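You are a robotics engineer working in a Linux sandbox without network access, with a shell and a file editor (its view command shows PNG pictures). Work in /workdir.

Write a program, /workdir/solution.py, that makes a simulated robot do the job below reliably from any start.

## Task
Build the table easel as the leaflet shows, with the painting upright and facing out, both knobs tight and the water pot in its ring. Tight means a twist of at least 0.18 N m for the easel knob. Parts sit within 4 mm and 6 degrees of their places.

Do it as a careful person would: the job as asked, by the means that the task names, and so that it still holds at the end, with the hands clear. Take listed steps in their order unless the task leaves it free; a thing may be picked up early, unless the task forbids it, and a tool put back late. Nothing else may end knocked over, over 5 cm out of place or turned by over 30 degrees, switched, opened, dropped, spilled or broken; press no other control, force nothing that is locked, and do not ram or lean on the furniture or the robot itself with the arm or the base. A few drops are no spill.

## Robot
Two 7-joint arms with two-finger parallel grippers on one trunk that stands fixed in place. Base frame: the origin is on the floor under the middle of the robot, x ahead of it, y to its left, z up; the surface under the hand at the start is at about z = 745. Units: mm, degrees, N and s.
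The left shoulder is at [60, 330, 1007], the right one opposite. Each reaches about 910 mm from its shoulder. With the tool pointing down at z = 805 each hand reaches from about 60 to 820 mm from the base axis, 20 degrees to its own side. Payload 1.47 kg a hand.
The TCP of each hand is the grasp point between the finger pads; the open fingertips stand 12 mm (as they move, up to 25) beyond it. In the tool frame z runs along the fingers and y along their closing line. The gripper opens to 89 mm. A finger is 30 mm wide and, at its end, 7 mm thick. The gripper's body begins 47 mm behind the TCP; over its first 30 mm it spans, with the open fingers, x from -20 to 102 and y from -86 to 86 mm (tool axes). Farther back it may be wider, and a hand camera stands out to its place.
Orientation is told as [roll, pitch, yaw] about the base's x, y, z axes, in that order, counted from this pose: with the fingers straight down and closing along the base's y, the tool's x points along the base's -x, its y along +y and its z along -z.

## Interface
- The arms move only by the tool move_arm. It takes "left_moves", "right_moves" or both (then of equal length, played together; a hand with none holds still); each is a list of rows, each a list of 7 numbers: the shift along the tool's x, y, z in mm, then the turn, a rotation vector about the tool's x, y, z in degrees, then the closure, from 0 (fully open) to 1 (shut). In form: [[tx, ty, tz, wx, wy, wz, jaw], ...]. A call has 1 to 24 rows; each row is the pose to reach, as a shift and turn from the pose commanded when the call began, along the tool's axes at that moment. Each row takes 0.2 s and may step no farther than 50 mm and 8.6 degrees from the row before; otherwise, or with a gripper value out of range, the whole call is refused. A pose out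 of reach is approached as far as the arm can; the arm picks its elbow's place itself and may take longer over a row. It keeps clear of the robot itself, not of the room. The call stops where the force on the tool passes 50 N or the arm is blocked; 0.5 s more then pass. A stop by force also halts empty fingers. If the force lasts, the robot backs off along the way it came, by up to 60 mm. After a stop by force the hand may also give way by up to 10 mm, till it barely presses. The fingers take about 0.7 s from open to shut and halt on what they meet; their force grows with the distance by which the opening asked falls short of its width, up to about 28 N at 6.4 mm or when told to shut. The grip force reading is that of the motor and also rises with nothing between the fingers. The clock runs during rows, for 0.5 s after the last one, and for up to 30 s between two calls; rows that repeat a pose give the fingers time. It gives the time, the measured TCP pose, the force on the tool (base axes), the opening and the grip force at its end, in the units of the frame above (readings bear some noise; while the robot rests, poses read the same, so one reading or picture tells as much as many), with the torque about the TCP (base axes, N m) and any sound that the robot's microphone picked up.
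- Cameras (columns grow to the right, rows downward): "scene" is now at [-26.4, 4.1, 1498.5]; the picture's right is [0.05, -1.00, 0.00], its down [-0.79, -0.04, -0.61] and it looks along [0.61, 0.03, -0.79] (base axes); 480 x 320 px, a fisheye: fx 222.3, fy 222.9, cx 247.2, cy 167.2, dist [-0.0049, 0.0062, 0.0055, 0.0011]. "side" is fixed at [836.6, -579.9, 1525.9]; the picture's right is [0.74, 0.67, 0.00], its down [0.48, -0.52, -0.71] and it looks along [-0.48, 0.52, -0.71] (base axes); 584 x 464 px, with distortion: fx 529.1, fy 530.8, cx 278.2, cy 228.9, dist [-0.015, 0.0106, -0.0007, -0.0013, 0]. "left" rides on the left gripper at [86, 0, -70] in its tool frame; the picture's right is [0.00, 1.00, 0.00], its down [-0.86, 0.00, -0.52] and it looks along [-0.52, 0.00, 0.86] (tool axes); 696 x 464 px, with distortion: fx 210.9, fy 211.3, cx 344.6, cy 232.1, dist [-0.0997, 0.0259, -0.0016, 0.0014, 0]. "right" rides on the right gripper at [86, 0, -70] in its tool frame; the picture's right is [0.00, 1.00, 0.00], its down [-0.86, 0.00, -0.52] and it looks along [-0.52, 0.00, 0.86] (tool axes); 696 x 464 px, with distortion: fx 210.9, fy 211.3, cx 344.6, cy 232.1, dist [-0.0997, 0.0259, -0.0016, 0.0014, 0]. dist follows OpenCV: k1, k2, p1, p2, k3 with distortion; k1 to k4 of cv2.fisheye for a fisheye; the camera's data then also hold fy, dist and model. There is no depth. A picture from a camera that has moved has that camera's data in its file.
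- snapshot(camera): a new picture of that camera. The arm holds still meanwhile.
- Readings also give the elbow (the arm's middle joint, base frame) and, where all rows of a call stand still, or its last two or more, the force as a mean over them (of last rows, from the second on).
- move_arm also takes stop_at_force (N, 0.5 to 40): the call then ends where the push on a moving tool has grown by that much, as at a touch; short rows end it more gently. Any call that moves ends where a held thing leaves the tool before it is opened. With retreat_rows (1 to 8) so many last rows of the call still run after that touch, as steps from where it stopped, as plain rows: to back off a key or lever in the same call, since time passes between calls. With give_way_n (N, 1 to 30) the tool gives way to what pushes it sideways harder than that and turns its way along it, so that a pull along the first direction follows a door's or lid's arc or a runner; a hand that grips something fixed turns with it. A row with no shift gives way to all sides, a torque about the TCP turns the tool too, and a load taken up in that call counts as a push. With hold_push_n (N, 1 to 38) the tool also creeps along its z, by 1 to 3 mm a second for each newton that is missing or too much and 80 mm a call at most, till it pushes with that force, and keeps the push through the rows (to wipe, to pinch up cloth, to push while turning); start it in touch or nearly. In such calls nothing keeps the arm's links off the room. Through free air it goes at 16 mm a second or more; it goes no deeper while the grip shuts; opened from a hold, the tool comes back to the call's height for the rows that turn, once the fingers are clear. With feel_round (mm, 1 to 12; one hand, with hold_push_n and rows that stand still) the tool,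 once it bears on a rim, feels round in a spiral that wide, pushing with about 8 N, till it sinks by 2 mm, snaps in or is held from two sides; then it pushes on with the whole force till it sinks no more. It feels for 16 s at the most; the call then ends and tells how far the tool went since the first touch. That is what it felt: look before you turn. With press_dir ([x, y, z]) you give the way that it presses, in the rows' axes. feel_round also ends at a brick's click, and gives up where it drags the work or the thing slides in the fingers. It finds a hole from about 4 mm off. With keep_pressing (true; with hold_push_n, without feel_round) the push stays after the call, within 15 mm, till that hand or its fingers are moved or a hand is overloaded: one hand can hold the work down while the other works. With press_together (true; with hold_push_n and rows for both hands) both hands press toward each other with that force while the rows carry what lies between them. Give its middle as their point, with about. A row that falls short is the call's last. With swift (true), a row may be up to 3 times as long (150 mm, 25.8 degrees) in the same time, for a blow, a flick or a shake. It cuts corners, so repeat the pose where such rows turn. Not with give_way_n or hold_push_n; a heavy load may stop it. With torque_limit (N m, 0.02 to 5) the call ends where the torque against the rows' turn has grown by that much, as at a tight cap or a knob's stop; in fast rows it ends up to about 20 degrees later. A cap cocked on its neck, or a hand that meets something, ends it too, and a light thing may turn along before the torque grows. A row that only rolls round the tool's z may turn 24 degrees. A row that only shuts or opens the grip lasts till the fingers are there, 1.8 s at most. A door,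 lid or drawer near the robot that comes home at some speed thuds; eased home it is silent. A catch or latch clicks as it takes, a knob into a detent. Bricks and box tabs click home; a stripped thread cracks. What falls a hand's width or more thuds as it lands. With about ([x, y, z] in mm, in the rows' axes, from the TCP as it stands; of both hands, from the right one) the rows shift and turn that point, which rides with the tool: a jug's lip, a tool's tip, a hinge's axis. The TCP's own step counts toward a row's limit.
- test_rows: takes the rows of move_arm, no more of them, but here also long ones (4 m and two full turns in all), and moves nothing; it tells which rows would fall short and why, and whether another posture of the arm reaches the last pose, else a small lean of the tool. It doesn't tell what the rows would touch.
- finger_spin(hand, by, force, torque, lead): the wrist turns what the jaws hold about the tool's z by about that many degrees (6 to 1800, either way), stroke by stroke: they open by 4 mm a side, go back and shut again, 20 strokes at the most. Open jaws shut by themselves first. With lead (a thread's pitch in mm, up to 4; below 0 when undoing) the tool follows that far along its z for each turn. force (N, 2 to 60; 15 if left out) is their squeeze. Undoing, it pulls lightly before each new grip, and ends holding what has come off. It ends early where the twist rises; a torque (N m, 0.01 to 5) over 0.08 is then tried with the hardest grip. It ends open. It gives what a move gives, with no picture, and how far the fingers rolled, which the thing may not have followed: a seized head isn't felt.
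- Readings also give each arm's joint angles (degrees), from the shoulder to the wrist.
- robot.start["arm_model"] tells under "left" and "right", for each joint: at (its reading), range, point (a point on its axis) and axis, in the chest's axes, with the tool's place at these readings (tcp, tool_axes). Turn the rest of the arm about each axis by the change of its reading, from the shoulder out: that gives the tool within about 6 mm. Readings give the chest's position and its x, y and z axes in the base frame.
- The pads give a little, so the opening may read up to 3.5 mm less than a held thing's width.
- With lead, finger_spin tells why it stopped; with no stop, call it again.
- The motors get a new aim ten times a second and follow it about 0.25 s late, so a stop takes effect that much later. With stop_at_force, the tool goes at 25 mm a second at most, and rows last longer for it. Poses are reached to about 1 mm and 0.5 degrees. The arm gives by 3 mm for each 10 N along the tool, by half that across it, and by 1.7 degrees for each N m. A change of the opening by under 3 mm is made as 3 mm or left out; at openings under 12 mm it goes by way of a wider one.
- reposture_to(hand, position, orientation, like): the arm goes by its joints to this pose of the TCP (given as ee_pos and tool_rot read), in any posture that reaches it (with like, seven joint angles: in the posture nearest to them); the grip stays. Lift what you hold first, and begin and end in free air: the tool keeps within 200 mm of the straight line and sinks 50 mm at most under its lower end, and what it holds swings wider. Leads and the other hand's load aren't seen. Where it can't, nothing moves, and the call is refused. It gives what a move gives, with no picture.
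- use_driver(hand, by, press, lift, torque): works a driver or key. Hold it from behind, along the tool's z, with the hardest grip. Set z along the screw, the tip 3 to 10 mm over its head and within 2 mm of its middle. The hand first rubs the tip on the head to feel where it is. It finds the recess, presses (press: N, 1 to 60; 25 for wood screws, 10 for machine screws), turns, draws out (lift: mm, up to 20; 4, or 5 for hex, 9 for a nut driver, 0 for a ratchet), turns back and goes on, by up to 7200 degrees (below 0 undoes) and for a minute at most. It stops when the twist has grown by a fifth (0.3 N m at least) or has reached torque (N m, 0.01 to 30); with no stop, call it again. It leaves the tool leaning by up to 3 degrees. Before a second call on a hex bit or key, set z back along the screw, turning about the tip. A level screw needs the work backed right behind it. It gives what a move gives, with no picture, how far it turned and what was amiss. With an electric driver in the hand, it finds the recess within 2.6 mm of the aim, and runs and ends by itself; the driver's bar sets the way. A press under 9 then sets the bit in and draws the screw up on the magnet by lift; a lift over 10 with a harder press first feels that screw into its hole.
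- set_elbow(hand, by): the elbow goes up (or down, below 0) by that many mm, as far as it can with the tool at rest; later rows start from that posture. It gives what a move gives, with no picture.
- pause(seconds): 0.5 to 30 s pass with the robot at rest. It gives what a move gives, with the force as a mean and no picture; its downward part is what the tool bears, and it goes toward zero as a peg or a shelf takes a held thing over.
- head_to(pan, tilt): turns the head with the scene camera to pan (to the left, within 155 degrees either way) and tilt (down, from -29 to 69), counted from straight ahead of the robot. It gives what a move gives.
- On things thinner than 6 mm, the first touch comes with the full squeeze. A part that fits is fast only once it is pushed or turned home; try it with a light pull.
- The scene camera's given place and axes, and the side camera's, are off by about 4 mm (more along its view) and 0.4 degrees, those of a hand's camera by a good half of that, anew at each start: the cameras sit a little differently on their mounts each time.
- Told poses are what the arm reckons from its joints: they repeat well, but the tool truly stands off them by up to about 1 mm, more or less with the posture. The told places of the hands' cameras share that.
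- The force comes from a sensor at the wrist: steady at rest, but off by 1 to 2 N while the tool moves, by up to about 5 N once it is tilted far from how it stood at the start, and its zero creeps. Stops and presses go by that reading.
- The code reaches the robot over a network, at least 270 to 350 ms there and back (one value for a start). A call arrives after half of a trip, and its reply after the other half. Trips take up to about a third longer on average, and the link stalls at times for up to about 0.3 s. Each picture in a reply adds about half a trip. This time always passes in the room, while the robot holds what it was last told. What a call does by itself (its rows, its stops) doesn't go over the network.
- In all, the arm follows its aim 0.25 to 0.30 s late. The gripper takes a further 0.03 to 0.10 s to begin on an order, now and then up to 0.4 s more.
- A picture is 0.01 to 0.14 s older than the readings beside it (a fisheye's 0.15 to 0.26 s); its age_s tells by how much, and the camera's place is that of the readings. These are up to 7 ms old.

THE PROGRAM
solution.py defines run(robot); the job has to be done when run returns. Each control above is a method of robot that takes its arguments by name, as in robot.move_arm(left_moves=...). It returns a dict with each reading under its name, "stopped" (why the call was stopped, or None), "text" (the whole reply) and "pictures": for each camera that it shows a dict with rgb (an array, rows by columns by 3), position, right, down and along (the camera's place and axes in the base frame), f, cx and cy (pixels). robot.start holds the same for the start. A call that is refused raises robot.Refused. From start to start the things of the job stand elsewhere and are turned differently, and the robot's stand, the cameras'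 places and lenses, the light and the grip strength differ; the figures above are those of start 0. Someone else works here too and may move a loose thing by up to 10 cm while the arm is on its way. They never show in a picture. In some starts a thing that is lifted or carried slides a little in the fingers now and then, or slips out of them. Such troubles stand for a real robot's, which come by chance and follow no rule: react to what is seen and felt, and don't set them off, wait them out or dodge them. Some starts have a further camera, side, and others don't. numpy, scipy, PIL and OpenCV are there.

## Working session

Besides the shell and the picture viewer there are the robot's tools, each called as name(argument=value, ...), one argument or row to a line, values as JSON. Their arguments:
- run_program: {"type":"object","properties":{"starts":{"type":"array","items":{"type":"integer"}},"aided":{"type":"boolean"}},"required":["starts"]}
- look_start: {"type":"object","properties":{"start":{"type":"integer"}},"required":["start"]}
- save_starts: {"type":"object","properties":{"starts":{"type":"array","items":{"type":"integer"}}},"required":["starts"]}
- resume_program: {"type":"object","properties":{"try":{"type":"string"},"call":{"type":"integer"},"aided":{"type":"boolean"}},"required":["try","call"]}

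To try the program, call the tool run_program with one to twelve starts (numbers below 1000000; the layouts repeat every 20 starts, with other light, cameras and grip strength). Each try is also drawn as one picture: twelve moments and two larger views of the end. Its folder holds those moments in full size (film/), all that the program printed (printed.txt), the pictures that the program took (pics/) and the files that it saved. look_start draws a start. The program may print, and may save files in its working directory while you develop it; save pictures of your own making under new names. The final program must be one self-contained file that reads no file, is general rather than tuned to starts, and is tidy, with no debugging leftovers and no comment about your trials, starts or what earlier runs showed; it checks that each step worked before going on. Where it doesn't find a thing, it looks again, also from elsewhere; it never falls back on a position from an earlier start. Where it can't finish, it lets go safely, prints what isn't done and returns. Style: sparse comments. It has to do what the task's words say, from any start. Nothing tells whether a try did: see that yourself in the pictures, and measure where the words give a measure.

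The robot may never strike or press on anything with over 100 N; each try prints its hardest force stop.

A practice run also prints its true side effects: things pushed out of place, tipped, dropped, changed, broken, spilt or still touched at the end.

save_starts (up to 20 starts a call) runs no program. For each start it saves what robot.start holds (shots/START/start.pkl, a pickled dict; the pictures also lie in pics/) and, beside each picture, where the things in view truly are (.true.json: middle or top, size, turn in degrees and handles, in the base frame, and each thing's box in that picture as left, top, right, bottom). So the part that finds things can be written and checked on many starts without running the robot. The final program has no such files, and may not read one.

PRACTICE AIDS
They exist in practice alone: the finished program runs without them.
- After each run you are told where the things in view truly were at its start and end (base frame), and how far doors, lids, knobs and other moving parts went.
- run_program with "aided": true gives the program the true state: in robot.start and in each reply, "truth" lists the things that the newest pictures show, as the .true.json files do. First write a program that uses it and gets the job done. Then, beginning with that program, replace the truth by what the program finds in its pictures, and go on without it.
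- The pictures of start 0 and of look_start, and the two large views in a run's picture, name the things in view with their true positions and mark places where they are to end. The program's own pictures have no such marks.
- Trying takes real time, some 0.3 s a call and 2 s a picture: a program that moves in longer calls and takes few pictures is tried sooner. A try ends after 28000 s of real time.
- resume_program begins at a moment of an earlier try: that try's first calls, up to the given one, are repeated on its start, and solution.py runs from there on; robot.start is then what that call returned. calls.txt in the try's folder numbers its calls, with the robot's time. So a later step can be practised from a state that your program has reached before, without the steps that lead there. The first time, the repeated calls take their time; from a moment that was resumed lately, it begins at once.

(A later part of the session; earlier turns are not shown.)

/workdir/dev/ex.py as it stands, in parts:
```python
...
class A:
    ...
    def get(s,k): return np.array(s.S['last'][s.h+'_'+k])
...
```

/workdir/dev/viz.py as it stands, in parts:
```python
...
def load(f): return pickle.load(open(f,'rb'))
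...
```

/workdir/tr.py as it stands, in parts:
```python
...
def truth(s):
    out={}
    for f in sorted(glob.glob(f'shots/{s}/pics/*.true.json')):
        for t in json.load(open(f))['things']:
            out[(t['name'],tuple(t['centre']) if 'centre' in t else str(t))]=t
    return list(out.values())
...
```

```bash
cd /workdir/dev; cat src/d_parts.py src/e_search.py; cat mk.sh
```

```text
# ---------------------------------------------------------------- the kit (origins on the underside, front is -y)

class Kind(Shape):
    """A shape with a name, the number of turns that leave it alike and the other ways in which it may lie.

    paint is its colour throughout, or pairs of a colour and of points just outside its surface.
    """

    def __init__(self, name, paint, fold, tipped, *solids, **details):
        super().__init__(*solids, **details)
        self.name, self.paint, self.fold = name, paint, fold
        self.rests = [np.eye(4)] + [turn(axis, degrees) for axis, degrees in tipped]
        self.alike = [turn(EZ, 360 * i / fold) for i in range(fold)]
        self.cells = lattice(self.hull, 3 * self.spacing)

    def painted(self, eye):
        if isinstance(self.paint, int):
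            return [(self.paint, self.cells)]
        return [(colour, points[~self.hides(points, eye)]) for colour, points in self.paint]


class Thing:
    def __init__(self, kind, pose):
        self.kind, self.pose = kind, pose

    @property
    def middle(self):
        return apply(self.pose, self.kind.middle)


def circle(radius, z, count=8):
    return np.array([apply(turn(EZ, 360 * i / count), [radius, 0, z]) for i in range(count)])


SPAN, SOCKET_Y, RING_Y = 55.0, 14.0, -61.0
SIDES, ROUND = (-1, 1), 24
HOLES = [square(s * SPAN, 0, 16.5) for s in SIDES]
FLOWERS = [(WHITE, np.linspace([-60, 0, 121], [60, 0, 121], 9)), (GREEN, np.linspace([-60, -8, 23], [60, -8, 23], 9)),
           (BLUE, np.linspace([-60, -8, 114], [60, -8, 114], 9)), (YELLOW, circle(11, -8)[:, [0, 2, 1]] + 82 * EZ)]
ROLLED = [(EX, 90), (EX, -90), (EX, 180)]

BASE = Kind("base", OAK, 1, [],
            [piece for s in SIDES for piece in pierced(box(s * 39, s * 71, -89, 89, 0, 28),
                                                       square(s * SPAN, SOCKET_Y, 15.6, 6))]
            + [box(-39, 39, -89, 89, 0, 6), box(-39, 39, 54, 84, 0, 22), box(-39, 39, -86, -36, 0, 18)],
            rims=[(0, RING_Y, 18, 18.5, 1)], spacing=4)
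UPRIGHT = Kind("upright", OAK, 4, [(EY, 90)],
               [square(0, 0, 15, 0, 210), square(0, 0, 10, 217.9, 218)], [(0, 0, 2.9, 218, 237.5)],
               fillers=[square(0, 0, 12.5, 210, 214), square(0, 0, 10, 214, 218)])
RISER = Kind("riser", WALNUT, 4, [(EY, 90)], pierced(square(0, 0, 32, 0, 22), square(0, 0, 16.5)), spacing=2)
LEDGE = Kind("ledge", OAK, 1, ROLLED, pierced(box(-90, 90, -13, 18, 0, 24), *HOLES)
             + [box(-90, 90, -38, -13, 0, 12), box(-90, 90, -38, -31, 0, 20)])
PAINTING = Kind("painting", FLOWERS, 1, [(EX, -90)], [box(-75, 75, -7.5, 7.5, 0, 120)], spacing=4)
CLAMP = Kind("clamp bar", WALNUT, 1, ROLLED, pierced(box(-75, 75, -13, 13, 5, 35), *HOLES)
             + [box(-75, 75, -40, -13, 9, 18), box(-75, 75, -40, -35, 0, 18)])
RAIL = Kind("head rail", OAK, 2, [(EX, 90)], [box(-75, 75, -12, 12, 0, 10)],
            rims=[(s * SPAN, 0, 3.75, z, up) for s in SIDES for z, up in ((0, -1), (10, 1))])
KNOB = Kind("knob", [(WALNUT, np.r_[circle(14.2, 12), circle(8, 24), circle(12, 3.8)]), (YELLOW, circle(6.5, -0.2, 12))],
            ROUND, [(EY, 90), (EY, 180)], cylinders=[(0, 0, 9, 0, 4), (0, 0, 14, 4, 19)],
            rims=[(0, 0, 3.8, 0, -1)], dome=6, spacing=2)
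POT = Kind("water pot", [(BLUE, np.r_[circle(17.2, 10), circle(17.2, 26), circle(16, 36.2), circle(9, -0.2)])],
           ROUND, [(EY, 90), (EY, 180)], cylinders=[(0, 0, 17, 0, 36)], rims=[(0, 0, 14.5, 36, 1)])
BOARD = Kind("board", PALE, 2, [], [box(-120, 120, -150, 150, 0, 8)], spacing=10)
LEAFLET = Kind("leaflet", GREY, 1, [], [box(-210, 210, 0, 300, -1, 0)], spacing=10)
LEAFLET.rests = [turn(EX, 62)]


# ---------------------------------------------------------------- finding things on the table

def nearest_views(views, point, count):
    showing = [view for view in views if view.shows(point[None])[0]]
    return sorted(showing, key=lambda view: length(view.eye - point))[:count]


def overlap(kind, pose, thing):
    return (gap_to(thing.kind.hull, apply(inverse(thing.pose) @ pose, kind.cells)) < 1).mean()


def outlines(things):
    return [(thing.kind, thing.pose) for thing in things]


def likeness(kind, pose, views, others=()):
    """How like the thing the views look there (0 to 1), and the weight of the evidence for just this pose."""
    share, shown = agreement(kind, pose, views, others)
    matches = np.concatenate([view.match(colour, apply(pose, points)) for view in views
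                              for colour, points in kind.painted(apply(inverse(pose), view.eye))] + [[0.3]])
    return share * (0.3 + 0.7 * matches.mean()), shown * (share - 0.35) + 2 * (matches - 0.3).sum() * (
        not isinstance(kind.paint, int))


def grades(values):
    return np.clip(15 * values + 0.5, 0, 15).astype(np.uint8)


class Chart:
    """Edges and colours of several views, laid over one another on level sheets above the table.

    A sheet has a layer for each colour, one for upright edges and one for each direction of level edges.
    """

    CELL, STEP, UPRIGHT, LEVEL, TURNS = 3.0, 4.0, 8, 9, 16

    def __init__(self, views, low, high, table):
        self.views, self.low, self.table, self.sheets = views, np.array(low, float), table, {}
        self.size = 4 * np.ceil((np.array(high) - low) / self.CELL / 4).astype(int)
        self.sights = [self.sight(view) for view in views]
        top = np.uint8(self.sheet(0)[GREY] + self.sheet(0)[PALE] > 8)
        top = cv2.morphologyEx(top, cv2.MORPH_OPEN, np.ones((7, 7)))
        self.top = cv2.fillConvexPoly(top, cv2.convexHull(cv2.findNonZero(top)), 1) if top.any() else top + 1

    @staticmethod
    def sight(view):
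        """A picture of brightness, of tint, and of where the hand and its load leave the sight free."""
        height, width = view.rgb.shape[:2]
        pixels = np.stack(np.meshgrid(np.arange(3.5, width, 8), np.arange(3.5, height, 8)), -1)
        free = view.shows(view.eye + 400 * view.rays(pixels)).reshape(pixels.shape[:2]).astype(np.float32)
        red, green, blue = cv2.split(cv2.GaussianBlur(view.tones.astype(np.float32), (0, 0), 0.6))
        return (1000 * cv2.merge([green, 1.7 * (red - blue), cv2.resize(free, (width, height))])).astype(np.int16)

    def sheet(self, height):
        level = round(height / self.STEP)
        if level not in self.sheets:
            self.sheets[level] = self.lay(self.table + level * self.STEP)
        return self.sheets[level]

    def lay(self, z):
        cells = self.low + self.CELL * (4 * np.moveaxis(np.indices(self.size // 4), 0, -1) + 1.5)
        points = np.dstack([cells, np.full(cells.shape[:2], z)])
        total, level, upright, colours = 0.3, 0, 0, 0
        for view, sight in zip(self.views, self.sights):
            ray = points - view.eye
            grid, way, weight = (cv2.resize(np.float32(part), None, fx=4, fy=4)
                                 for part in (view.project(points), unit(ray[..., :2]), (400 / length(ray)) ** 3))
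            *tones, free = cv2.split(cv2.remap(sight, grid, None, cv2.INTER_LINEAR))
            weight *= free > 990
            tensor = sum((cv2.Scharr(tone, cv2.CV_32F, 0, 1) + 1j * cv2.Scharr(tone, cv2.CV_32F, 1, 0)) ** 2
                         for tone in tones)
            edges = tensor * (-weight / (np.abs(tensor) + 2800 ** 2))
            total, level = total + weight, level + edges
            upright = upright + (edges * (way[..., 0] - 1j * way[..., 1]) ** 2).real
            colours = colours + weight[..., None] * cv2.remap(view.colours, grid, None, cv2.INTER_NEAREST)
        edges = [upright] + [(level * np.complex64(np.exp(-2j * np.pi * i / self.TURNS))).real
                             for i in range(self.TURNS)]
        edges = [grades(layer / total) for layer in edges]
        return ([grades(layer / (255 * total)) for layer in cv2.split(colours)]
                + [(layer + cv2.dilate(layer, None) + 1) // 2 for layer in edges])

    def marks(self, kind, rest):
        """What the sheets should show of a thing lying so: groups of marks, each a point, a layer and a direction."""
        eye = apply(inverse(rest), [1, 2, 9000])
        points, tangents = kind.outline(eye)
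        points, tangents = apply(rest, points), tangents @ rest[:3, :3].T
        below = (length(points[:, None, :2] - points[:, :2]) < 0.7 * kind.spacing) & (points[:, 2:] < points[:, 2] - 2)
        level = (np.abs(tangents[:, 2]) < 0.5) & ~below.any(1)
        lengthwise = np.abs(tangents[:, 0]) > 0.7
        groups = [[(point, self.LEVEL, heading(tangent)) for point, tangent in zip(points[chosen], tangents[chosen])]
                  for chosen in (level & lengthwise, level & ~lengthwise)]
        upright = apply(rest, kind.points[np.abs(kind.tangents @ rest[2, :3]) > 0.8])
        groups.append([(point - EZ * (point[2] % 40), self.UPRIGHT, None) for point in upright if point[2] > 40])
        groups.append([(point - EZ * (point[2] > 40) * wrap(point[2], 40), colour, None)
                       for colour, spots in kind.painted(eye) for point in apply(rest, spots)])
        choose = np.random.default_rng(0).permutation
        return [[group[i] for i in choose(len(group))[:17]] for group in groups if group]

    def gather(self, marks, yaw, lift):
        """For each cell, how well the marks are borne out if the thing lies there."""
        total = np.zeros(self.size, np.uint8)
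        offsets = np.round(apply(turn(EZ, yaw), [mark[0] for mark in marks])[:, :2] / self.CELL).astype(int)
        windows = np.c_[np.maximum(-offsets, 0), np.maximum(offsets, 0), np.maximum(self.size - np.abs(offsets), 0)]
        for (point, layer, way), (a, b, c, d, h, w) in zip(marks, windows.tolist()):
            layer += 0 if way is None else round((way + yaw) / 180 * self.TURNS) % self.TURNS
            total[a:a + h, b:b + w] += self.sheet(point[2] + lift)[layer][c:c + h, d:d + w]
        return cv2.LUT(total, np.float32(np.log(np.arange(256) / (15 * len(marks)) + 0.1)))

    def guesses(self, kind, rests, lifts):
        """Scores and poses of the places that look most like the thing, the best first."""
        found = []
        for rest in rests:
            rest = shift(*-apply(rest, kind.middle)[:2], -kind.lowest(rest)) @ rest
            period = 360 / kind.fold if abs(rest[2, 2]) > 0.99 else 360
            yaws = np.linspace(0, period, int(np.ceil(period * min(kind.radius, 150) / 340)), endpoint=False)
            groups, trials = self.marks(kind, rest), list(itertools.product(yaws, lifts))
            best, which = np.full(self.size, -99, np.float32), np.zeros(self.size, np.int16)
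            for index, trial in enumerate(trials):
                score = sum(self.gather(marks, *trial) for marks in groups)
                which[score > best] = index
                best = np.maximum(best, score)
            best = np.exp(best / len(groups)) * self.top
            for _ in range(14):
                i, j = np.unravel_index(best.argmax(), best.shape)
                yaw, lift = trials[which[i, j]]
                place = [*self.low + self.CELL * np.array([i, j]), self.table + lift]
                found.append((float(best[i, j]), flat(place, yaw) @ rest))
                best[max(i - 7, 0):i + 8, max(j - 7, 0):j + 8] = 0
        return sorted(found, key=lambda guess: -guess[0])

    def find(self, kind, count, known, rests):
        """The things of this kind that the views show, besides the known ones."""
        lifts = (0,) if kind in (BOARD, LEAFLET) else (0, 8, 16)
        solid = [thing for thing in known if thing.kind is not BOARD]
        guesses = [pose for _, pose in self.guesses(kind, rests, lifts)
                   if all(overlap(kind, pose, thing) < 0.15 for thing in solid)]
        found = []
        for _ in range(count + 4):
            if not guesses or sum(merit > SURE for merit, _ in found) >= count:
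                break
            middle = apply(guesses[0], kind.middle)
            views = nearest_views(self.views, middle, 4)
            poses = [pose for pose in guesses if length(apply(pose, kind.middle) - middle) < 16]
            poses += [about(middle, turn(EZ, 180)) @ pose for pose in poses if kind.fold == 1 or abs(pose[2, 2]) < 0.5]
            poses = [fit(kind, pose, views, slack(5, 6), (4, 2.5, 1.5), outlines(solid)) for pose in poses]
            (merit, _), pose = max(((likeness(kind, pose, views, outlines(solid)), pose) for pose in poses),
                                   key=lambda result: result[0][1])
            found.append((merit, Thing(kind, pose)))
            guesses = [guess for guess in guesses if length(apply(guess, kind.middle) - middle) >= 16
                       and (merit < SURE or overlap(kind, guess, found[-1][1]) < 0.15)]
        things = []
        self.last = found
        for merit, thing in sorted(found, key=lambda result: -result[0]):
            if merit > LIKELY and all(overlap(kind, thing.pose, other) < 0.15 for other in things):
                things.append(thing)
        return things[:count]


SURE, LIKELY = 0.9, 0.1
#!/bin/bash
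cd /workdir/dev; if [ -n "$1" ]; then cat src/[a-e]_*.py ex.py $1 > ../solution.py; else cat src/*.py > ../solution.py; fi; python3 -m py_compile ../solution.py
```

```bash
cd /workdir/dev; cat ex.py; cat dv.py; cat t6.py; cat t7.py; cat ../tr.py
```

```text
def reach_of_tips(width):
    return np.sqrt(55 ** 2 - (width / 2 - 8.9) ** 2) - 30

def hand_shape(width):
    tip, half = reach_of_tips(width), width / 2
    return Shape([box(-16, 16, s * half, s * (half + 14), tip - 40, tip) for s in SIDES]
                 + [box(-14, 14, s * (half - 6), s * (half + 46), -70, tip - 38) for s in SIDES]
                 + [box(-20, 32, -54, 54, -150, -42)], spacing=50)
import pickle
np.set_printoptions(suppress=True,linewidth=200,precision=2)
class A:
    def __init__(s,robot,h,S):
        s.r,s.h,s.S=robot,h,S; s.mount=[np.eye(4)]; s.aim=s.pose; s.jaw=max(0,1-s.get('width')/88.8) if s.get('grip_force')<5 else 1
    def get(s,k): return np.array(s.S['last'][s.h+'_'+k])
    @property
    def pose(s):
        T=np.eye(4); T[:3,:3]=Rotation.from_euler('xyz',s.get('tool_rot'),degrees=True).as_matrix(); return placed(T@DOWN,s.get('ee_pos'))
    def play(s,poses,**kw):
        b=inverse(s.aim); rows=[[*map(float,(b@p)[:3,3]),*map(float,turn_vector(b@p)),float(s.jaw)] for p in poses]
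        a=s.aim; r=s.S['last']=s.r.move_arm(**{s.h+'_moves':rows},**kw); s.aim=poses[-1]
        if r['stopped'] and "row's line" in r['stopped']:
            d=s.aim[:3,3]-a[:3,3]; s.aim=blend(a,s.aim,(s.pose-a)[:3,3]@d/(d@d))
        elif r['stopped'] or 'hold_push_n' in kw or 'give_way_n' in kw or distance(s.aim,s.pose)>6: s.aim=s.pose
        return r
    def go(s,*targets,step=40,**kw):
        poses=[s.aim]
        for t in targets:
            a=poses[-1]; n=max(1,int(np.ceil(max(distance(a,t)/step,angle_between(a,t)/8))))
            poses+=[blend(a,t,(i+1)/n) for i in range(n)]
        poses=poses[1:]
        for i in range(0,len(poses),24):
            r=s.play(poses[i:i+24],**kw)
            if r['stopped']: break
        return r
    def grip(s,w):
        s.jaw=float(np.clip(1-w/88.8,0,1)); return s.play([s.aim])
    def say(s,tag,ref=None):
        r=s.S['last']; extra=[l for l in r['text'].split('\n') if not l.startswith(('left_','right_','chest','head','t:','left joints','right joints'))]
        p=s.pose
        print(r['t'],tag,(p[:3,3] if ref is None else p[:3,3]-ref[:3,3]),s.get('tool_rot'),'F',s.get('wrist_force'),'M',s.get('moment'),'w',s.get('width'),s.get('grip_force'),*[e[:230] for e in extra if 'as much as was asked' not in e],'TOUCH' if 'as much as was asked' in r['text'] else '')
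    def view(s,name):
        r=s.r.snapshot(camera=s.h); p=dict(r['pictures'][s.h]); v=View(p,s.mount,s.h); v.tool=s.pose
        v.blockers=[(hand_shape(float(s.get('width'))),v.tool,2.5)]
        p['state']={k:x for k,x in s.S['last'].items() if k not in('pictures','text')}; p['truth']=r.get('truth'); p['mount']=s.mount[0]; p['hand']=s.h; p['aim']=s.aim
        pickle.dump(p,open(name+'.pkl','wb')); v.truth=r.get('truth'); return v
def tpose(truth,name,shape,i=0):
    t=sorted([t for t in truth if t['name']==name],key=lambda t:t['centre'][1])[i]
    return flat(t['centre'],t['yaw'])@shift(*-shape.middle)
def calib(arm,base,specs,tag):
    from scipy.optimize import least_squares
    V=[]
    for i,(y,pt,d) in enumerate(specs):
        T=tool_pose([0,0,0],y,pt); arm.go(placed(T,apply(base,[0,0,14])-apply(T,np.array([86,0,-70])+d*np.array([-.517,0,.856])))); V.append(arm.view(f'{tag}{i}'))
    C=[inverse(v.pose)@fit(BASE,base,[v]) for v in V]
    pts=np.array([[55,14,28],[-55,14,28],[0,-61,20],[0,70,20.]])
    def res(x): return np.concatenate([(apply(v.told@twist(x[:6])@c,pts)-apply(base@twist(x[6:]),pts)).ravel()/.5 for v,c in zip(V,C)]+[x[:6]/slack(2,.25),x[9:11]/.001])
    r=least_squares(res,np.zeros(12)); arm.mount[0]=twist(r.x[:6]); base=base@twist(r.x[6:])
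    print('calib',r.x[:3],np.degrees(r.x[3:6]),base[:3,3],yaw_of(base),r.fun.std()*.5)
    return base

B2=np.array([[0.1389257559932927, -0.9903027474417482, 0.00032051679702435593, 456.1811645644329], [0.9903027678382744, 0.13892566270450055, -0.00029707569421436893, -9.900347064643782], [0.0002496668677441485, 0.0003586801366378228, 0.9999999045075028, 745.0871078830754], [0.0, 0.0, 0.0, 1.0]]); M2=np.array([[0.9999985620283348, 0.0015087670116443483, -0.000774314772609986, -1.85726919569873], [-0.0015079571766583868, 0.9999983166074986, 0.0010453933816019897, -1.5416155116520458], [0.0007758907241826896, -0.0010442242448375535, 0.9999991537942973, -0.7325528729131117], [0.0, 0.0, 0.0, 1.0]])
def lookpose(target,y,pt,d):
    T=tool_pose([0,0,0],y,pt); return placed(T,np.array(target)-apply(T,np.array([86,0,-70])+d*np.array([-.517,0,.856])))
import glob,sys,pickle,time
sys.path.insert(0,'/workdir/dev')
from viz import load,save,grid,rect,loadpic
for _f in sorted(glob.glob('/workdir/dev/src/*.py')): exec(compile(open(_f).read(),_f,'exec'))
np.set_printoptions(suppress=True,linewidth=200,precision=2)
def draw(view,items,s=3,pad=25,found=True,others=(),gamma=1):
    px=np.concatenate([view.project(apply(p,sh.points)) for sh,p in items])
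    lo=np.maximum(px.min(0)-pad,0).astype(int); hi=np.minimum(px.max(0)+pad,view.rgb.shape[1::-1]).astype(int)
    if (hi-lo<5).any(): return np.zeros((10,10,3),np.uint8)
    if s>20: s=s/max(hi-lo)
    im=cv2.resize(view.rgb[lo[1]:hi[1],lo[0]:hi[0]],None,fx=s,fy=s,interpolation=cv2.INTER_CUBIC)
    im=(255*(im/255.)**gamma).astype(np.uint8)
    f=lambda q: tuple(np.round(((q-lo+.5)*s-.5)*16).astype(int))
    for sh,p in items:
        e=Edges(view,sh,p,2.5,others)
        for q,m,st in zip(view.project(apply(p,e.points)),e.found,e.strength):
            if found and st>.3: cv2.line(im,f(q),f(m),(255,0,0),1,cv2.LINE_AA,4)
            cv2.circle(im,f(q),12,(0,255,0) if st>.3 else (0,120,255),-1,cv2.LINE_AA,4)
    return im
def lines(shape,vp,reach=3,minw=6):
    """per model edge: least-squares offset from (view,pose) pairs"""
    G={}
    for v,P in vp:
        e=Edges(v,shape,P,reach); miss,w,g=e.misses(P); g=g@P[:3,:3]
        for p,m,gg,st,wt in zip(e.points,miss,g,e.strength,e.weights):
            i=np.argmin(length(shape.points-p))
            if length(shape.points[i]-p)>1e-6: continue
            t=shape.tangents[i]; ax=np.argmax(abs(t))
            if abs(t[ax])<.99999: continue
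            G.setdefault((ax,*[round(float(p[k]),1) if k!=ax else None for k in range(3)]),[]).append((*gg,m,st*wt))
    for k,r in sorted(G.items(),key=lambda a:str(a[0])):
        r=np.array(r); w=r[:,4].copy()
        if w.sum()<minw: continue
        for _ in range(8):
            A=r[:,:3]; d=np.linalg.solve(A.T@(w[:,None]*A)+np.eye(3)*.05,A.T@(w*r[:,3])); res=r[:,3]-A@d; w=r[:,4]/(1+(res/.4)**2)
        print('xyz'[k[0]],[None if a is None else a for a in k[1:]],'->',[None if a is None else round(float(a+b),1) for a,b in zip(k[1:],d)],'n',int(w.sum()),'res',round(float(np.median(abs(res))),2))
if 'hand_shape' not in globals(): exec(open('/workdir/dev/ex.py').read().split('import pickle')[0])
def rd(st,h):
    T=np.eye(4); T[:3,:3]=Rotation.from_euler('xyz',st[h+'_tool_rot'],degrees=True).as_matrix(); return placed(T@DOWN,st[h+'_ee_pos'])
def lv(f,mount=None,h=None):
    p=load(f); h=h or p['hand']; v=View(p,mount or [p.get('mount',np.eye(4))],h); st=p['state']; v.tool=rd(st,h); v.state=st; v.truth=p.get('truth'); v.aim=p.get('aim')
    v.blockers=[(hand_shape(st[h+'_width']),v.tool,2.5)]; return v
def tpose(truth,name,shape,i=0):
    t=sorted([t for t in truth if t['name']==name],key=lambda t:t['centre'][1])[i]
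    return flat(t['centre'],t['yaw'])@shift(*-shape.middle)
cv2.setNumThreads(1)
exec(open('/workdir/dev/dv.py').read())
NM={BOARD:'board',LEAFLET:'leaflet',BASE:'base',UPRIGHT:'upright',PAINTING:'painting',LEDGE:'ledge',CLAMP:'bar',RAIL:'rail',RISER:'block',POT:'pot',KNOB:'knob'}
def survey(s):
    V=[lv(glob.glob(f'runs/01[23]_start{s}/{h}{i}.pkl')[0]) for h in HANDS for i in range(4)]
    return V,list({(t['name'],*t['centre']):t for v in V for t in v.truth}.values())
if __name__=='__main__':
  for s in map(int,sys.argv[1:]):
    V,T=survey(s); ch=Chart(V,(150,-580),(860,580),745)
    for k,n in NM.items():
        t0=time.time(); G=ch.guesses(k,k.rests if k.radius<40 else k.rests[:1],(0,) if k in(BOARD,LEAFLET,BASE) else (0,8,16)); tr=[t for t in T if t['name'].endswith(n)]
        out=[]
        for sc,p in G:
            m=apply(p,k.middle)
            if all(length(m-o[1])>25 for o in out): out.append((sc,m,p))
            if len(out)==5: break
        print(s,n,'%.1fs'%(time.time()-t0),*['| %.2f d%d y%d t%d'%(sc,*min((length(m-t['centre']),wrap(yaw_of(p)-t['yaw'],360/k.fold)) for t in tr),tilt_of(p)) for sc,m,p in out if tr])
exec(open('/workdir/dev/t6.py').read().split("if __name__")[0])
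for s in map(int,sys.argv[1:]):
    V,T=survey(s); t0=time.time(); ch=Chart(V,(150,-580),(860,580),745); known=[]; out=[]
    for k,n in NM.items():
        tr=[t for t in T if t['name'].endswith(n)]; c=2 if k in(BOARD,UPRIGHT,RISER,KNOB) else 1
        F=ch.find(k,c,known,k.rests if k.radius<40 else k.rests[:1]); known+=F
        o=n[:4]
        for f in F:
            m=[a for a,b in ch.last if b is f][0]; o+=' %d'%(100*m)
            if not tr: continue
            t=min(tr,key=lambda t:length(f.middle-t['centre'])); d=length((f.middle-t['centre'])[:2 if k is BOARD else 3]); y=wrap(yaw_of(f.pose)-t['yaw'],360/k.fold)*(k.fold<9); tl=tilt_of(f.pose)-t['tilt']-62*(k is LEAFLET)
            if d>3.5+28*(k is LEAFLET) or abs(y)>4 or abs(tl)>8: o+='(d%d y%d t%d)'%(d,y,tl)
        out.append(o+'/%d'%(100*max([a for a,b in ch.last if b not in F]+[0])))
    print(s,'%.0fs'%(time.time()-t0),*out)
import json,glob,pickle
def truth(s):
    out={}
    for f in sorted(glob.glob(f'shots/{s}/pics/*.true.json')):
        for t in json.load(open(f))['things']:
            out[(t['name'],tuple(t['centre']) if 'centre' in t else str(t))]=t
    return list(out.values())
if __name__=='__main__':
  for s in range(20):
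    d=pickle.load(open(f'shots/{s}/start.pkl','rb'))
    print('==',s,list(d['pictures']),d['left_ee_pos'],d['left_tool_rot'],d['right_ee_pos'],d['right_tool_rot'],d['chest position'],d['head pan, tilt'], [ (p['rgb'].shape,p['f']) for p in d['pictures'].values()])
    for t in sorted(truth(s),key=lambda t:t['name']):
        print('   ',t['name'],[int(x) for x in t.get('centre')],[int(x) for x in t.get('size',[])],t.get('yaw'),t.get('tilt'),t.get('foot_top_z'))
```

```bash
cd /workdir/dev; cat e4.py; echo ------; cat e5.py; echo ------; cat e6.py; echo -----; cat e7.py; echo ----; cat e8.py
```

```text
def run(robot):
    S={'last':robot.pause(seconds=.5)}; L=A(robot,'left',S); R=A(robot,'right',S); base=B2; L.mount[0]=M2
    T=robot.snapshot(camera='scene')['truth']; T=robot.snapshot(camera='side')['truth']; print([t['name'] for t in T])
    def tr(*names):
        print('   TRUTH',[(t['name'][-7:],t['centre'],t['yaw'],t['tilt']) for t in robot.snapshot(camera='side')['truth'] if t['name'].endswith(names)])
    def post(side):
        q=tool_pose(apply(base,[55*side,14,28+200]),yaw_of(base)); c=apply(q,[7.5,7.5,200]); u=q[:3,:3]@unit(np.array([1.,1,0]))
        def at(a,off,z): return shift(*(u*off+EZ*z))@about(c,turn(np.cross(EZ,u),a))@q
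        for i in range(4):
            L.go(at(9,-3.5,3)); L.go(at(9,-3.5,-4),step=1.5,stop_at_force=2); z=apply(L.aim,[7.5,7.5,200])[2]-c[2]
            L.go(at(9,0,z),at(9,2.5,z),at(6,2.5,z),at(3,2.5,z),at(1,2.5,z),at(0,2.2,z))
            if not L.go(at(0,1,-7),step=1.5,stop_at_force=3)['stopped']: break
            L.go(raised(L.aim,6))
        L.go(at(0,0,-26),step=3,stop_at_force=5); L.say(('post',i),q); L.grip(45); L.go(raised(L.aim,80))
    L.aim=raised(tool_pose(apply(base,[55,14,28+200]),yaw_of(base)),5)
    L.go(tool_pose(apply(base,[-55,14,28+210]),yaw_of(base)))
    post(-1)
    g=tool_pose([575,290,953],90); L.go(raised(g,75),g); L.grip(0); L.go(raised(g,60),step=15); L.go(tool_pose(apply(base,[55,14,28+240]),yaw_of(base))); post(1)
    L.grip(88)
    for i,(y,pt,d) in enumerate([(20,0,170),(90,0,170),(170,0,170)]):
        L.go(lookpose(apply(base,[0,14,235]),y,pt,d)); L.view(f'posts{i}')
    for k,side in ((0,-1),(1,1)):
        P=tpose(T,'riser block',RISER,k); g=tool_pose(apply(P,[0,0,28]),90+wrap(yaw_of(P)-90,90)); 
        L.go(raised(g,260)); L.jaw=.4; L.go(raised(g,60)); v=L.view(f'ris{k}'); P=fit(RISER,P,[v],RESTING); g=tool_pose(apply(P,[0,0,28]),90+wrap(yaw_of(P)-90,90))
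        if k==0:
            for i,y in enumerate((60,130)): L.go(lookpose(apply(P,[0,0,11]),y,10,150)); L.view(f'risx{i}')
            L.go(raised(g,60))
        L.go(g,step=15); L.grip(0); L.say('riser',g); L.go(raised(g,260)); L.view(f'rish{k}')
        t=tool_pose(apply(base,[55*side,14,244+28]),yaw_of(base)); L.go(raised(t,20),raised(t,4)); L.view(f'riso{k}')
        L.go(raised(t,-62),step=5,stop_at_force=4); L.say('on',t); L.view(f'risd{k}'); L.grip(50); L.say('drop'); L.go(raised(t,20)); L.say('after'); tr('block','upright','base')
    P=tpose(T,'canvas ledge',LEDGE); L.jaw=0
    L.go(tool_pose([420,220,1040],90))
    for i,(y,pt,d) in enumerate([(90,0,190),(90,-30,200),(40,0,180),(10,-20,170),(20,25,170),(130,0,180)]):
        L.go(lookpose(apply(P,[0,-10,12]),y,pt,d)); L.view(f'led{i}')
    L.go(tool_pose([400,220,1060],90))
    R.go(tool_pose([400,-250,1060],-60)); P=tpose(T,'clamp bar',CLAMP)
    for i,(y,pt,d) in enumerate([(-90,0,190),(-90,-30,190),(-45,0,180),(-10,-25,170),(-20,25,170),(-135,0,180),(-200,0,190),(-270,0,190),(-270,-40,190)]):
        R.go(lookpose(apply(P,[0,-13,18]),y,pt,d)); R.view(f'cla{i}')
    P=tpose(T,'easel knob',KNOB,0)
    for i,(y,pt,d) in enumerate([(-270,0,150),(-270,-35,150),(-200,25,150)]):
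        R.go(lookpose(apply(P,[0,0,12]),y,pt,d)); R.view(f'kna{i}')
    P=tpose(T,'easel knob',KNOB,1); R.go(raised(R.aim,50))
    for i,(y,pt,d) in enumerate([(-200,0,170),(-270,0,150),(-300,-35,150)]):
        R.go(lookpose(apply(P,[0,0,12]),y,pt,d)); R.view(f'knb{i}')
    R.go(tool_pose([400,-300,950],-180)); P=tpose(T,'blue water pot',POT)
    for i,(y,pt,d) in enumerate([(-180,20,170),(-110,-25,160)]):
        R.go(lookpose(apply(P,[0,0,18]),y,pt,d)); R.view(f'pot{i}')
    R.go(tool_pose([400,-300,1060],-90))
------
def run(robot):
    S={'last':robot.pause(seconds=.5)}; L=A(robot,'left',S); R=A(robot,'right',S); base=B2; L.mount[0]=M2
    T=robot.snapshot(camera='side')['truth']; T+=[t for t in robot.snapshot(camera='scene')['truth'] if t['centre'] not in [u['centre'] for u in T]]
    def tr(*names):
        print('   TRUTH',[(t['name'][-7:],t['centre'],t['yaw'],t['tilt']) for t in robot.snapshot(camera='side')['truth'] if t['name'].endswith(names)])
    def pick(a,P,G,w,h):
        g=P@G; a.jaw=1-w/88.8; a.go(placed(g,[*g[:2,3],a.aim[2,3]]),raised(g,50)); a.go(g,step=15); a.grip(0); a.say('pick',g); a.go(raised(g,30),step=10); a.go(placed(g,[*g[:2,3],h])); a.say('lifted')
    P=tpose(T,'canvas ledge',LEDGE); G=tool_pose([0,-10,25],180)
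    L.go(raised(P@G,70)); P=fit(LEDGE,P,[L.view('led')],RESTING); pick(L,P,G,75,1045)
    t=base@shift(0,14,244)@G; L.go(raised(t,20),raised(t,4)); L.view('ledo')
    L.go(raised(t,-45),step=5,stop_at_force=5); L.say('on',t); L.go(raised(t,-120),step=5,stop_at_force=5); L.say('on',t); L.view('ledd'); L.grip(75); L.say('drop'); L.go(raised(t,25)); L.say('after'); tr('ledge','upright','base'); L.view('leda')
    L.go(tool_pose([350,250,1060],90))
    P=tpose(T,'flower painting',PAINTING); G=tool_pose([0,0,105],0)
    pick(R,P,G,45,1000); R.view('pah'); t=base@shift(0,14-22,62)@G
    R.go(tool_pose([560,-200,1000],-170),tool_pose([560,-150,1000],-275),base@shift(0,-50,110)@G,raised(t,20)); R.view('pao')
    R.go(raised(t,-5),step=3,stop_at_force=4); R.say('paint',t); R.grip(30); R.go(raised(t,130)); tr('painting'); R.view('paa')
    P=tpose(T,'clamp bar',CLAMP)@about(CLAMP.middle,turn(EX,-8)); G=tool_pose([0,0,45],0)
    R.jaw=0; R.go(tool_pose([430,-150,1050],-180),tool_pose([430,-330,1000],-90),tool_pose([430,-330,880],-90)); P=fit(CLAMP,P,[R.view('cla')]); print(P)
    P=tpose(T,'clamp bar',CLAMP)@about(CLAMP.middle,turn(EX,-6)); G=tool_pose([0,0,45],0)
    pick(R,P,G,45,1065); t=base@shift(0,14,244-5)@G
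    R.go(tool_pose([430,-150,1065],-180),raised(t,25),raised(t,6)); R.view('clo')
    R.go(raised(t,-75),step=4,stop_at_force=5); R.say('clamp',base@G); R.grip(45); R.go(raised(t,25)); tr('painting','bar'); R.view('cla2')
    R.go(tool_pose([400,-300,1060],-180))
    P=tpose(T,'head rail',RAIL); G=tool_pose([0,0,20],180)
    L.go(raised(P@G,70)); P=fit(RAIL,P,[L.view('rail')],RESTING); pick(L,P,G,45,1045)
    t=base@shift(0,14,244)@G; L.go(raised(t,20),raised(t,4)); L.view('railo')
    L.go(raised(t,-25),step=2,stop_at_force=4); L.say('rail',base@G); L.view('raild')
------
def run(robot):
    S={'last':robot.pause(seconds=.5)}; L=A(robot,'left',S); R=A(robot,'right',S); base=B2; L.mount[0]=M2
    def tr(*names):
        print('   TRUTH',[(t['name'][-7:],t['centre'],t['yaw'],t['tilt']) for t in robot.snapshot(camera='side')['truth'] if t['name'].endswith(names)])
    G=tool_pose([0,0,20],180); t=base@shift(0,14,244)@G
    L.go(raised(t,20)); V=[]
    for i,y in enumerate((-45,45)):
        L.go(raised(t,20)@shift(-70,y,0)); V.append(L.view(f'st{i}'))
    for v in V:
        H=fit(RAIL,v.tool@inverse(G),[v],slack([3,1,3],[.5,2,.5])); v.blockers.append((RAIL,H,2)); h=inverse(v.tool)@H; print('inhand',h[:3,3],turn_vector(h@G))
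    P=[fit(UPRIGHT,base@shift(55*s,14,6),V,slack([3,3,.5],[.5,.5,2]),(8,5,3,1.5),keep=lambda p:p[:,2]>203) for s in SIDES]
    tips=np.array([apply(p,[0,0,236]) for p in P]); print('tips',apply(inverse(base),tips))
    c=flat(tips.mean(0)+2*EZ,heading(tips[1]-tips[0])); t=c@inverse(h)
    for d in [(0,0),(.8,0),(1.6,0),(-.8,0),(-1.6,0),(0,.8),(0,1.6),(0,-.8),(0,-1.6),(0,0)]:
        q=t@shift(*d,0)
        L.go(raised(q,6),raised(q,3)); L.go(raised(q,-5),step=1.5,stop_at_force=2.5); L.say(d,t); L.go(raised(q,3))
    L.go(raised(t,-25),step=2,stop_at_force=4); L.say('rail',t); L.grip(40); L.go(raised(t,40)); tr('rail','bar'); L.view('done')
    L.go(tool_pose([350,280,1060],90))
    g=tool_pose([489,-417,745+33],-180); R.jaw=.4; R.go(raised(g,200),raised(g,50)); R.view('k0'); R.go(g,step=15); R.grip(0); R.say('knob',g); R.view('k1'); R.go(raised(g,260)); R.view('k2')
    t=tool_pose(tips[0]+35*EZ,-180); R.go(raised(t,20),raised(t,4)); R.view('k3'); print(t.tolist())
    R.go(raised(t,-12),step=1.5,stop_at_force=2.5); R.say('touch',t); R.view('k4'); tr('knob')
-----
def run(robot):
    import time
    S={'last':robot.pause(seconds=.5)}; L=A(robot,'left',S); R=A(robot,'right',S); base=B2; L.mount[0]=M2
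    def tr(*names):
        print('   TRUTH',[(t['name'][-7:],t['centre'],t['yaw'],t['tilt']) for t in robot.snapshot(camera='side')['truth'] if t['name'].endswith(names)])
    R.say('start'); print([t for t in robot.snapshot(camera='side')['truth'] if t['name'].endswith('knob')])
    t=tool_pose([430,-58,1007],180); R.go(raised(t,8),t); R.grip(0); R.say('grip')
    for i in range(6):
        R.go(R.aim@turn(EZ,1),R.aim@turn(EZ,2),R.aim@turn(EZ,2),R.aim@turn(EZ,2),hold_push_n=12); R.say(f'turn{i}')
    tr('knob','base','right')
    for i in range(6):
        R.go(R.aim@turn(EZ,1),R.aim@turn(EZ,2),R.aim@turn(EZ,3),R.aim@turn(EZ,3),hold_push_n=12); R.say(f'turn{i}')
    tr('knob','base','right')
    for i in range(6):
        R.go(R.aim@turn(EZ,2),R.aim@turn(EZ,4),R.aim@turn(EZ,5),R.aim@turn(EZ,5),hold_push_n=20); R.say(f'turn{i}')
    tr('knob','base','right')
    R.grip(45); R.say('open'); tr('knob','base','right'); R.grip(0)
    for i in range(12):
        R.go(R.aim@turn(EZ,-1),R.aim@turn(EZ,-2),R.aim@turn(EZ,-2),R.aim@turn(EZ,-2),hold_push_n=12); R.say(f'back{i}')
    tr('knob','base','right')
----
def run(robot):
    import time,os
    S={'last':robot.start}; L=A(robot,'left',S); R=A(robot,'right',S)
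    for a,sg in ((L,1),(R,-1)):
        j7=a.get('joint angles')[6]; d=-np.sign(j7)*sg
        a.go(placed(a.aim,[*a.aim[:2,3],max(1060,a.aim[2,3])]),tool_pose([380,sg*280,1060],90*d),tool_pose([320,sg*330,1045],180*d))
    V=[]
    for a,P in ((L,((320,110),(580,60),(520,370),(390,330))),(R,((360,-70),(540,-130),(600,-350),(300,-340)))):
        for i,(x,y) in enumerate(P):
            a.go(tool_pose([x,y,1045],180)); V.append(a.view(f'{a.h}{i}'))
    t=time.process_time(); ch=Chart(V,(150,-580),(860,580),745); ch.guesses(LEDGE,(0,8,16)); print(time.process_time()-t,os.cpu_count(),os.getcwd())
```

View /workdir/start0/pics/000_side.png

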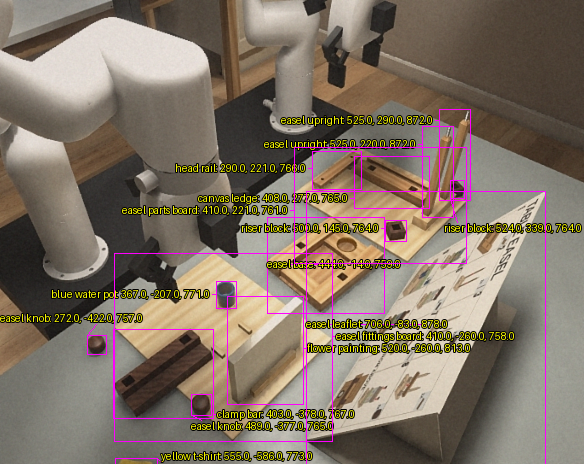

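```bash
cd /workdir; python3 - <<'E'
import pickle,numpy as np
np.set_printoptions(suppress=True,linewidth=200,precision=3)
d=pickle.load(open('shots/0/start.pkl','rb'))
print(list(d))
print(d['arm_model'])
from tr import truth
for t in truth(0): print(t)
E
```

```text
['stopped', 'text', 't', 'left_ee_pos', 'left_tool_rot', 'left_wrist_force', 'left_moment', 'left_width', 'left_grip_force', 'left_joint angles', 'left_elbow', 'right_ee_pos', 'right_tool_rot', 'right_wrist_force', 'right_moment', 'right_width', 'right_grip_force', 'right_joint angles', 'right_elbow', 'chest position', 'chest axes', 'head pan, tilt', 'pictures', 'arm_model']
{'left': {'at': [40.23, -19.76, -5.19, 116.7, -1.77, 82.92, -144.45], 'range': [[-175.0, 175.0], [-116.0, 118.0], [-175.0, 175.0], [-3.0, 181.0], [-175.0, 175.0], [-95.0, 178.0], [-175.0, 175.0]], 'point': [[60.0, 330.0, 0.0], [60.0, 330.0, 0.0], [-15.6, 394.0, 275.8], [25.0, 365.8, 293.4], [310.6, 164.5, 328.5], [310.6, 164.5, 328.5], [372.6, 120.3, 231.5]], 'axis': [[0.0, 0.0, -1.0], [0.6458, 0.7635, 0.0], [0.2581, -0.2183, -0.9411], [0.5782, 0.8153, -0.0306], [-0.8074, 0.5772, 0.1222], [0.5816, 0.8135, 0.0], [-0.0008, 0.0006, 1.0]], 'slides': [False, False, False, False, False, False, False], 'tcp': [372.7, 120.2, 81.7], 'tool_axes': [[-1.0, 0.0001, -0.0008], [0.0001, 1.0, -0.0006], [0.0008, -0.0006, -1.0]]}, 'right': {'at': [67.5, -25.39, -56.61, 117.45, -21.11, 77.89, -161.53], 'range': [[-175.0, 175.0], [-116.0, 118.0], [-175.0, 175.0], [-3.0, 181.0], [-175.0, 175.0], [-95.0, 178.0], [-175.0, 175.0]], 'point': [[60.0, -330.0, 0.0], [60.0, -330.0, 0.0], [11.9, -446.1, 264.7], [62.4, -438.7, 277.1], [403.7, -355.9, 276.7], [403.7, -355.9, 276.7], [475.9, -331.5, 179.9]], 'axis': [[0.0, 0.0, 1.0], [-0.9239, 0.3826, 0.0], [-0.164, -0.3961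, 0.9034], [-0.2198, 0.9075, 0.358], [0.929, 0.3067, -0.2071], [-0.3123, 0.95, 0.006], [0.0007, 0.0066, -1.0]], 'slides': [False, False, False, False, False, False, False], 'tcp': [476.1, -330.5, 30.1], 'tool_axes': [[-1.0, 0.0047, -0.0007], [0.0047, 1.0, 0.0066], [0.0007, 0.0066, -1.0]]}}
{'name': 'easel base', 'centre': [444.0, -14.0, 759.0], 'size': [142.0, 178.0, 28.0], 'yaw': 176.0, 'tilt': 0, 'foot_top_z': [745.0, 773.0], 'box': [267, 217, 384, 313]}
{'name': 'easel upright', 'centre': [525.0, 290.0, 872.0], 'size': [15.0, 15.0, 238.0], 'yaw': -90.0, 'tilt': 0, 'foot_top_z': [753.0, 991.0], 'box': [439, 109, 470, 200]}
{'name': 'riser block', 'centre': [524.0, 339.0, 764.0], 'size': [32.0, 32.0, 22.0], 'yaw': -116.0, 'tilt': 0, 'foot_top_z': [753.0, 775.0], 'box': [450, 180, 464, 198]}
{'name': 'easel upright', 'centre': [525.0, 220.0, 872.0], 'size': [15.0, 15.0, 238.0], 'yaw': -90.0, 'tilt': 0, 'foot_top_z': [753.0, 991.0], 'box': [422, 126, 453, 217]}
{'name': 'riser block', 'centre': [500.0, 145.0, 764.0], 'size': [32.0, 32.0, 22.0], 'yaw': -39.0, 'tilt': 0, 'foot_top_z': [753.0, 775.0], 'box': [385, 220, 406, 241]}
{'name': 'canvas ledge', 'centre': [408.0, 277.0, 765.0], 'size': [180.0, 56.0, 24.0], 'yaw': -180.0, 'tilt': 0, 'foot_top_z': [753.0, 777.0], 'box': [354, 156, 429, 208]}
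{'name': 'flower painting', 'centre': [520.0, -260.0, 813.0], 'size': [150.0, 15.0, 120.0], 'yaw': -90.0, 'tilt': 0, 'foot_top_z': [753.0, 873.0], 'box': [227, 296, 303, 404]}
{'name': 'clamp bar', 'centre': [403.0, -378.0, 767.0], 'size': [150.0, 53.0, 35.0], 'yaw': 86.0, 'tilt': 8, 'foot_top_z': [746.0, 788.0], 'box': [113, 329, 213, 418]}
{'name': 'head rail', 'centre': [290.0, 221.0, 766.0], 'size': [150.0, 24.0, 10.0], 'yaw': -90.0, 'tilt': 0, 'foot_top_z': [761.0, 771.0], 'box': [312, 151, 361, 189]}
{'name': 'blue water pot', 'centre': [367.0, -207.0, 771.0], 'size': [34.0, 34.0, 36.0], 'yaw': 101.0, 'tilt': 0, 'foot_top_z': [753.0, 789.0], 'box': [216, 281, 236, 308]}
{'name': 'easel knob', 'centre': [489.0, -377.0, 765.0], 'size': [28.0, 28.0, 25.0], 'yaw': -10.0, 'tilt': 0, 'foot_top_z': [753.0, 778.0], 'box': [191, 394, 211, 415]}
{'name': 'easel knob', 'centre': [272.0, -422.0, 757.0], 'size': [28.0, 28.0, 25.0], 'yaw': -166.0, 'tilt': 0, 'foot_top_z': [745.0, 770.0], 'box': [87, 335, 106, 354]}
{'name': 'easel fittings board', 'centre': [410.0, -260.0, 758.0], 'size': [240.0, 300.0, 26.0], 'yaw': -90.0, 'tilt': 0, 'foot_top_z': [745.0, 771.0], 'box': [114, 253, 332, 441]}
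{'name': 'easel parts board', 'centre': [410.0, 221.0, 761.0], 'size': [240.0, 300.0, 32.0], 'yaw': -90.0, 'tilt': 0, 'foot_top_z': [745.0, 777.0], 'box': [294, 147, 466, 263]}
{'name': 'yellow t-shirt', 'centre': [555.0, -586.0, 773.0], 'corners': [[464.0, -508.0, 758.0], [540.0, -696.0, 756.0], [672.0, -634.0, 753.0], [560.0, -486.0, 783.0]], 'top_z': 818.0, 'own_corners': [[492.0, -568.0, 747.0], [521.0, -655.0, 747.0], [551.0, -682.0, 746.0], [511.0, -504.0, 746.0]], 'lies_open': 0.2, 'neck': [655.0, -607.0, 747.0], 'box': [115, 458, 157, 474]}
{'name': 'easel leaflet', 'centre': [706.0, -83.0, 878.0], 'size': [420.0, 193.0, 265.0], 'yaw': -82.0, 'tilt': 0, 'foot_top_z': [745.0, 1010.0], 'box': [306, 191, 545, 474]}
```

```bash
cd /workdir; python3 - <<'E'
from tr import truth
ab={'easel base':'B','easel upright':'U','riser block':'R','canvas ledge':'L','flower painting':'P','clamp bar':'C','head rail':'H','blue water pot':'W','easel knob':'K','easel leaflet':'F','easel fittings board':'b2','easel parts board':'b1'}
for s in range(20):
    o=[]
    for t in sorted(truth(s),key=lambda t:ab.get(t['name'],'z')):
        a=ab.get(t['name'],t['name']); c=t['centre']
        o.append(f"{a}{int(c[0])},{int(c[1])}"+(f"/{int(t['yaw'])}" if a in'BLPCFH' else '')+(f"t{t['tilt']}" if t.get('tilt') else ''))
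    print(s,*o)
E
```

```text
0 B444,-14/176 C403,-378/86t8 F706,-83/-82 H290,221/-90 K489,-377 K272,-422 L408,277/-180 P520,-260/-90 R524,339 R500,145 U525,290 U525,220 W367,-207 b1410,221 b2410,-260 yellow t-shirt555,-586
1 B447,-33/-98 C402,-261/-91 F752,45/-94 H272,220/-91 K272,-421 K331,-416 L398,332/-82 P492,-262/-91 R493,381 R319,151 U508,286 U507,216 W322,-217 b1392,218 b2382,-261
2 B456,-10/82 C425,-333/-90t8 F798,-7/-72 H340,220/-90 K489,-417 K329,-427t180 L422,220/-90 P570,-260/-90 R482,300 R485,209 U575,290 U575,220 W322,-204 b1460,220 b2460,-260
3 B531,23/-99 C537,-206/-90 F813,38/-86 H381,285/-95 K704,-255t180 K387,-256 L463,278/-95 P626,-205/-90 R505,410t14 R571,262 U621,335 U616,265 W459,-199 b1501,275 b2516,-206
4 B446,12/-105 C559,-253/-89 H385,290/-88 K408,-272 K345,-312 L467,293/-88 P648,-252/-89 R534,327 R614,249 U618,368 U620,298 W496,-190 b1505,294 b2538,-253
5 B526,-74/-96 C540,-305/-90 H390,170/-90 K336,-373 K560,-456 L472,170/-90 P629,-305/-90 R599,303t17 R555,150 U625,240 U625,170 W475,-261 b1510,170 b2519,-306
6 B464,4/-88 C471,-291/-89 H329,239/-93 K297,-283t8 K445,-402 L411,235/-93 P570,-260/-90 R550,355t23 R541,154 U567,297 U564,227 W370,-228 b1449,233 b2460,-260
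7 B556,-26/-77 C581,-260/-90 H440,220/-90 K516,-321 K494,-422 L544,295/-90 P670,-260/-90 R676,386 R683,162 U675,290 U675,220 W448,-207 b1560,220 b2560,-260
8 B399,-72/103 C481,-310/-90 H340,170/-90 K291,-338 K513,-459 L419,240/-82 P570,-310/-90 R565,300t18 R388,115 U575,240 U575,170 W374,-256 b1460,170 b2460,-310
9 B483,73/-95 C508,-230/92t2 H340,320/-90 K392,-304 K638,-281 L423,348/87 P570,-160/-90 R488,484 R513,271 U575,390 U575,320 W485,-92 b1460,320 b2460,-160
10 B428,86/119 C431,-160/-90 F736,160/-86 H292,353/-94 K377,-309 K221,-243t180 L374,347/-94 P520,-160/-90 R465,474t17 R512,283 U532,406 U527,336 W355,-137 b1412,344 b2410,-160
11 B452,68/-86 C465,-213/5t3 F761,169/-79 H338,327/-89 K435,-316 K609,-235 L465,470/13t7 P570,-160/-90 R463,385 R503,311 U571,403 U573,333 W408,-105 b1458,330 b2460,-160
12 B509,68/-78 C528,-287/-65t8 H390,320/-90 K370,-234 K425,-240 L472,320/-90 P620,-160/-90 R560,470 R617,243 U625,390 U625,320 W539,-155 b1510,320 b2510,-160
13 B494,88/-101 C440,-256/-127t12 F780,165/-101 H328,334/-79 K640,-187 K331,-258 L408,351/-79 P560,-166/-89 R367,480t14 R518,314 U544,449 U558,381 W364,-101 b1446,358 b2450,-169
14 B411,32/-101 C481,-210/-90 H340,270/-90 K458,-359 K290,-245 L439,271/-94 P570,-210/-90 R514,417 R552,222 U575,340 U575,270 W327,-161 b1460,270 b2460,-210
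15 B492,-13/73 C481,-260/-90 H337,263/-96 K375,-423 K460,-404 L418,254/-96 P570,-260/-90 R487,342 R532,165 U578,308 U571,239 W333,-197 b1456,251 b2460,-260
16 B460,-89/-92 C481,-310/-90 H340,170/-90 K644,-346 K460,-451t86 L422,170/-90 P570,-310/-90 R528,334 R484,108 U575,240 U575,170 W326,-237 b1460,170 b2460,-310
17 B488,-26/78 C482,-302/76t2 H359,209/-73 K385,-425 K639,-308 L435,235/117 P570,-260/-90 R512,285 R587,195 U564,343 U584,276 W325,-223 b1474,243 b2460,-260
18 B423,39/-87 C434,-241/-99 F733,13/-90 H270,265/-83 K263,-244 K256,-302 L351,274/-83 P522,-255/-99 R417,395 R519,222 U495,362 U503,292 W377,-168 b1389,279 b2413,-238 yellow t-shirt555,-536
19 B407,51/89 C426,-274/-98t2 F754,91/-83 H290,270/-90 K274,-372 K581,-238 L363,367/104 P520,-210/-90 R516,431 R527,194 U525,340 U525,270 W305,-161 b1410,270 b2410,-210 yellow t-shirt555,-536
```

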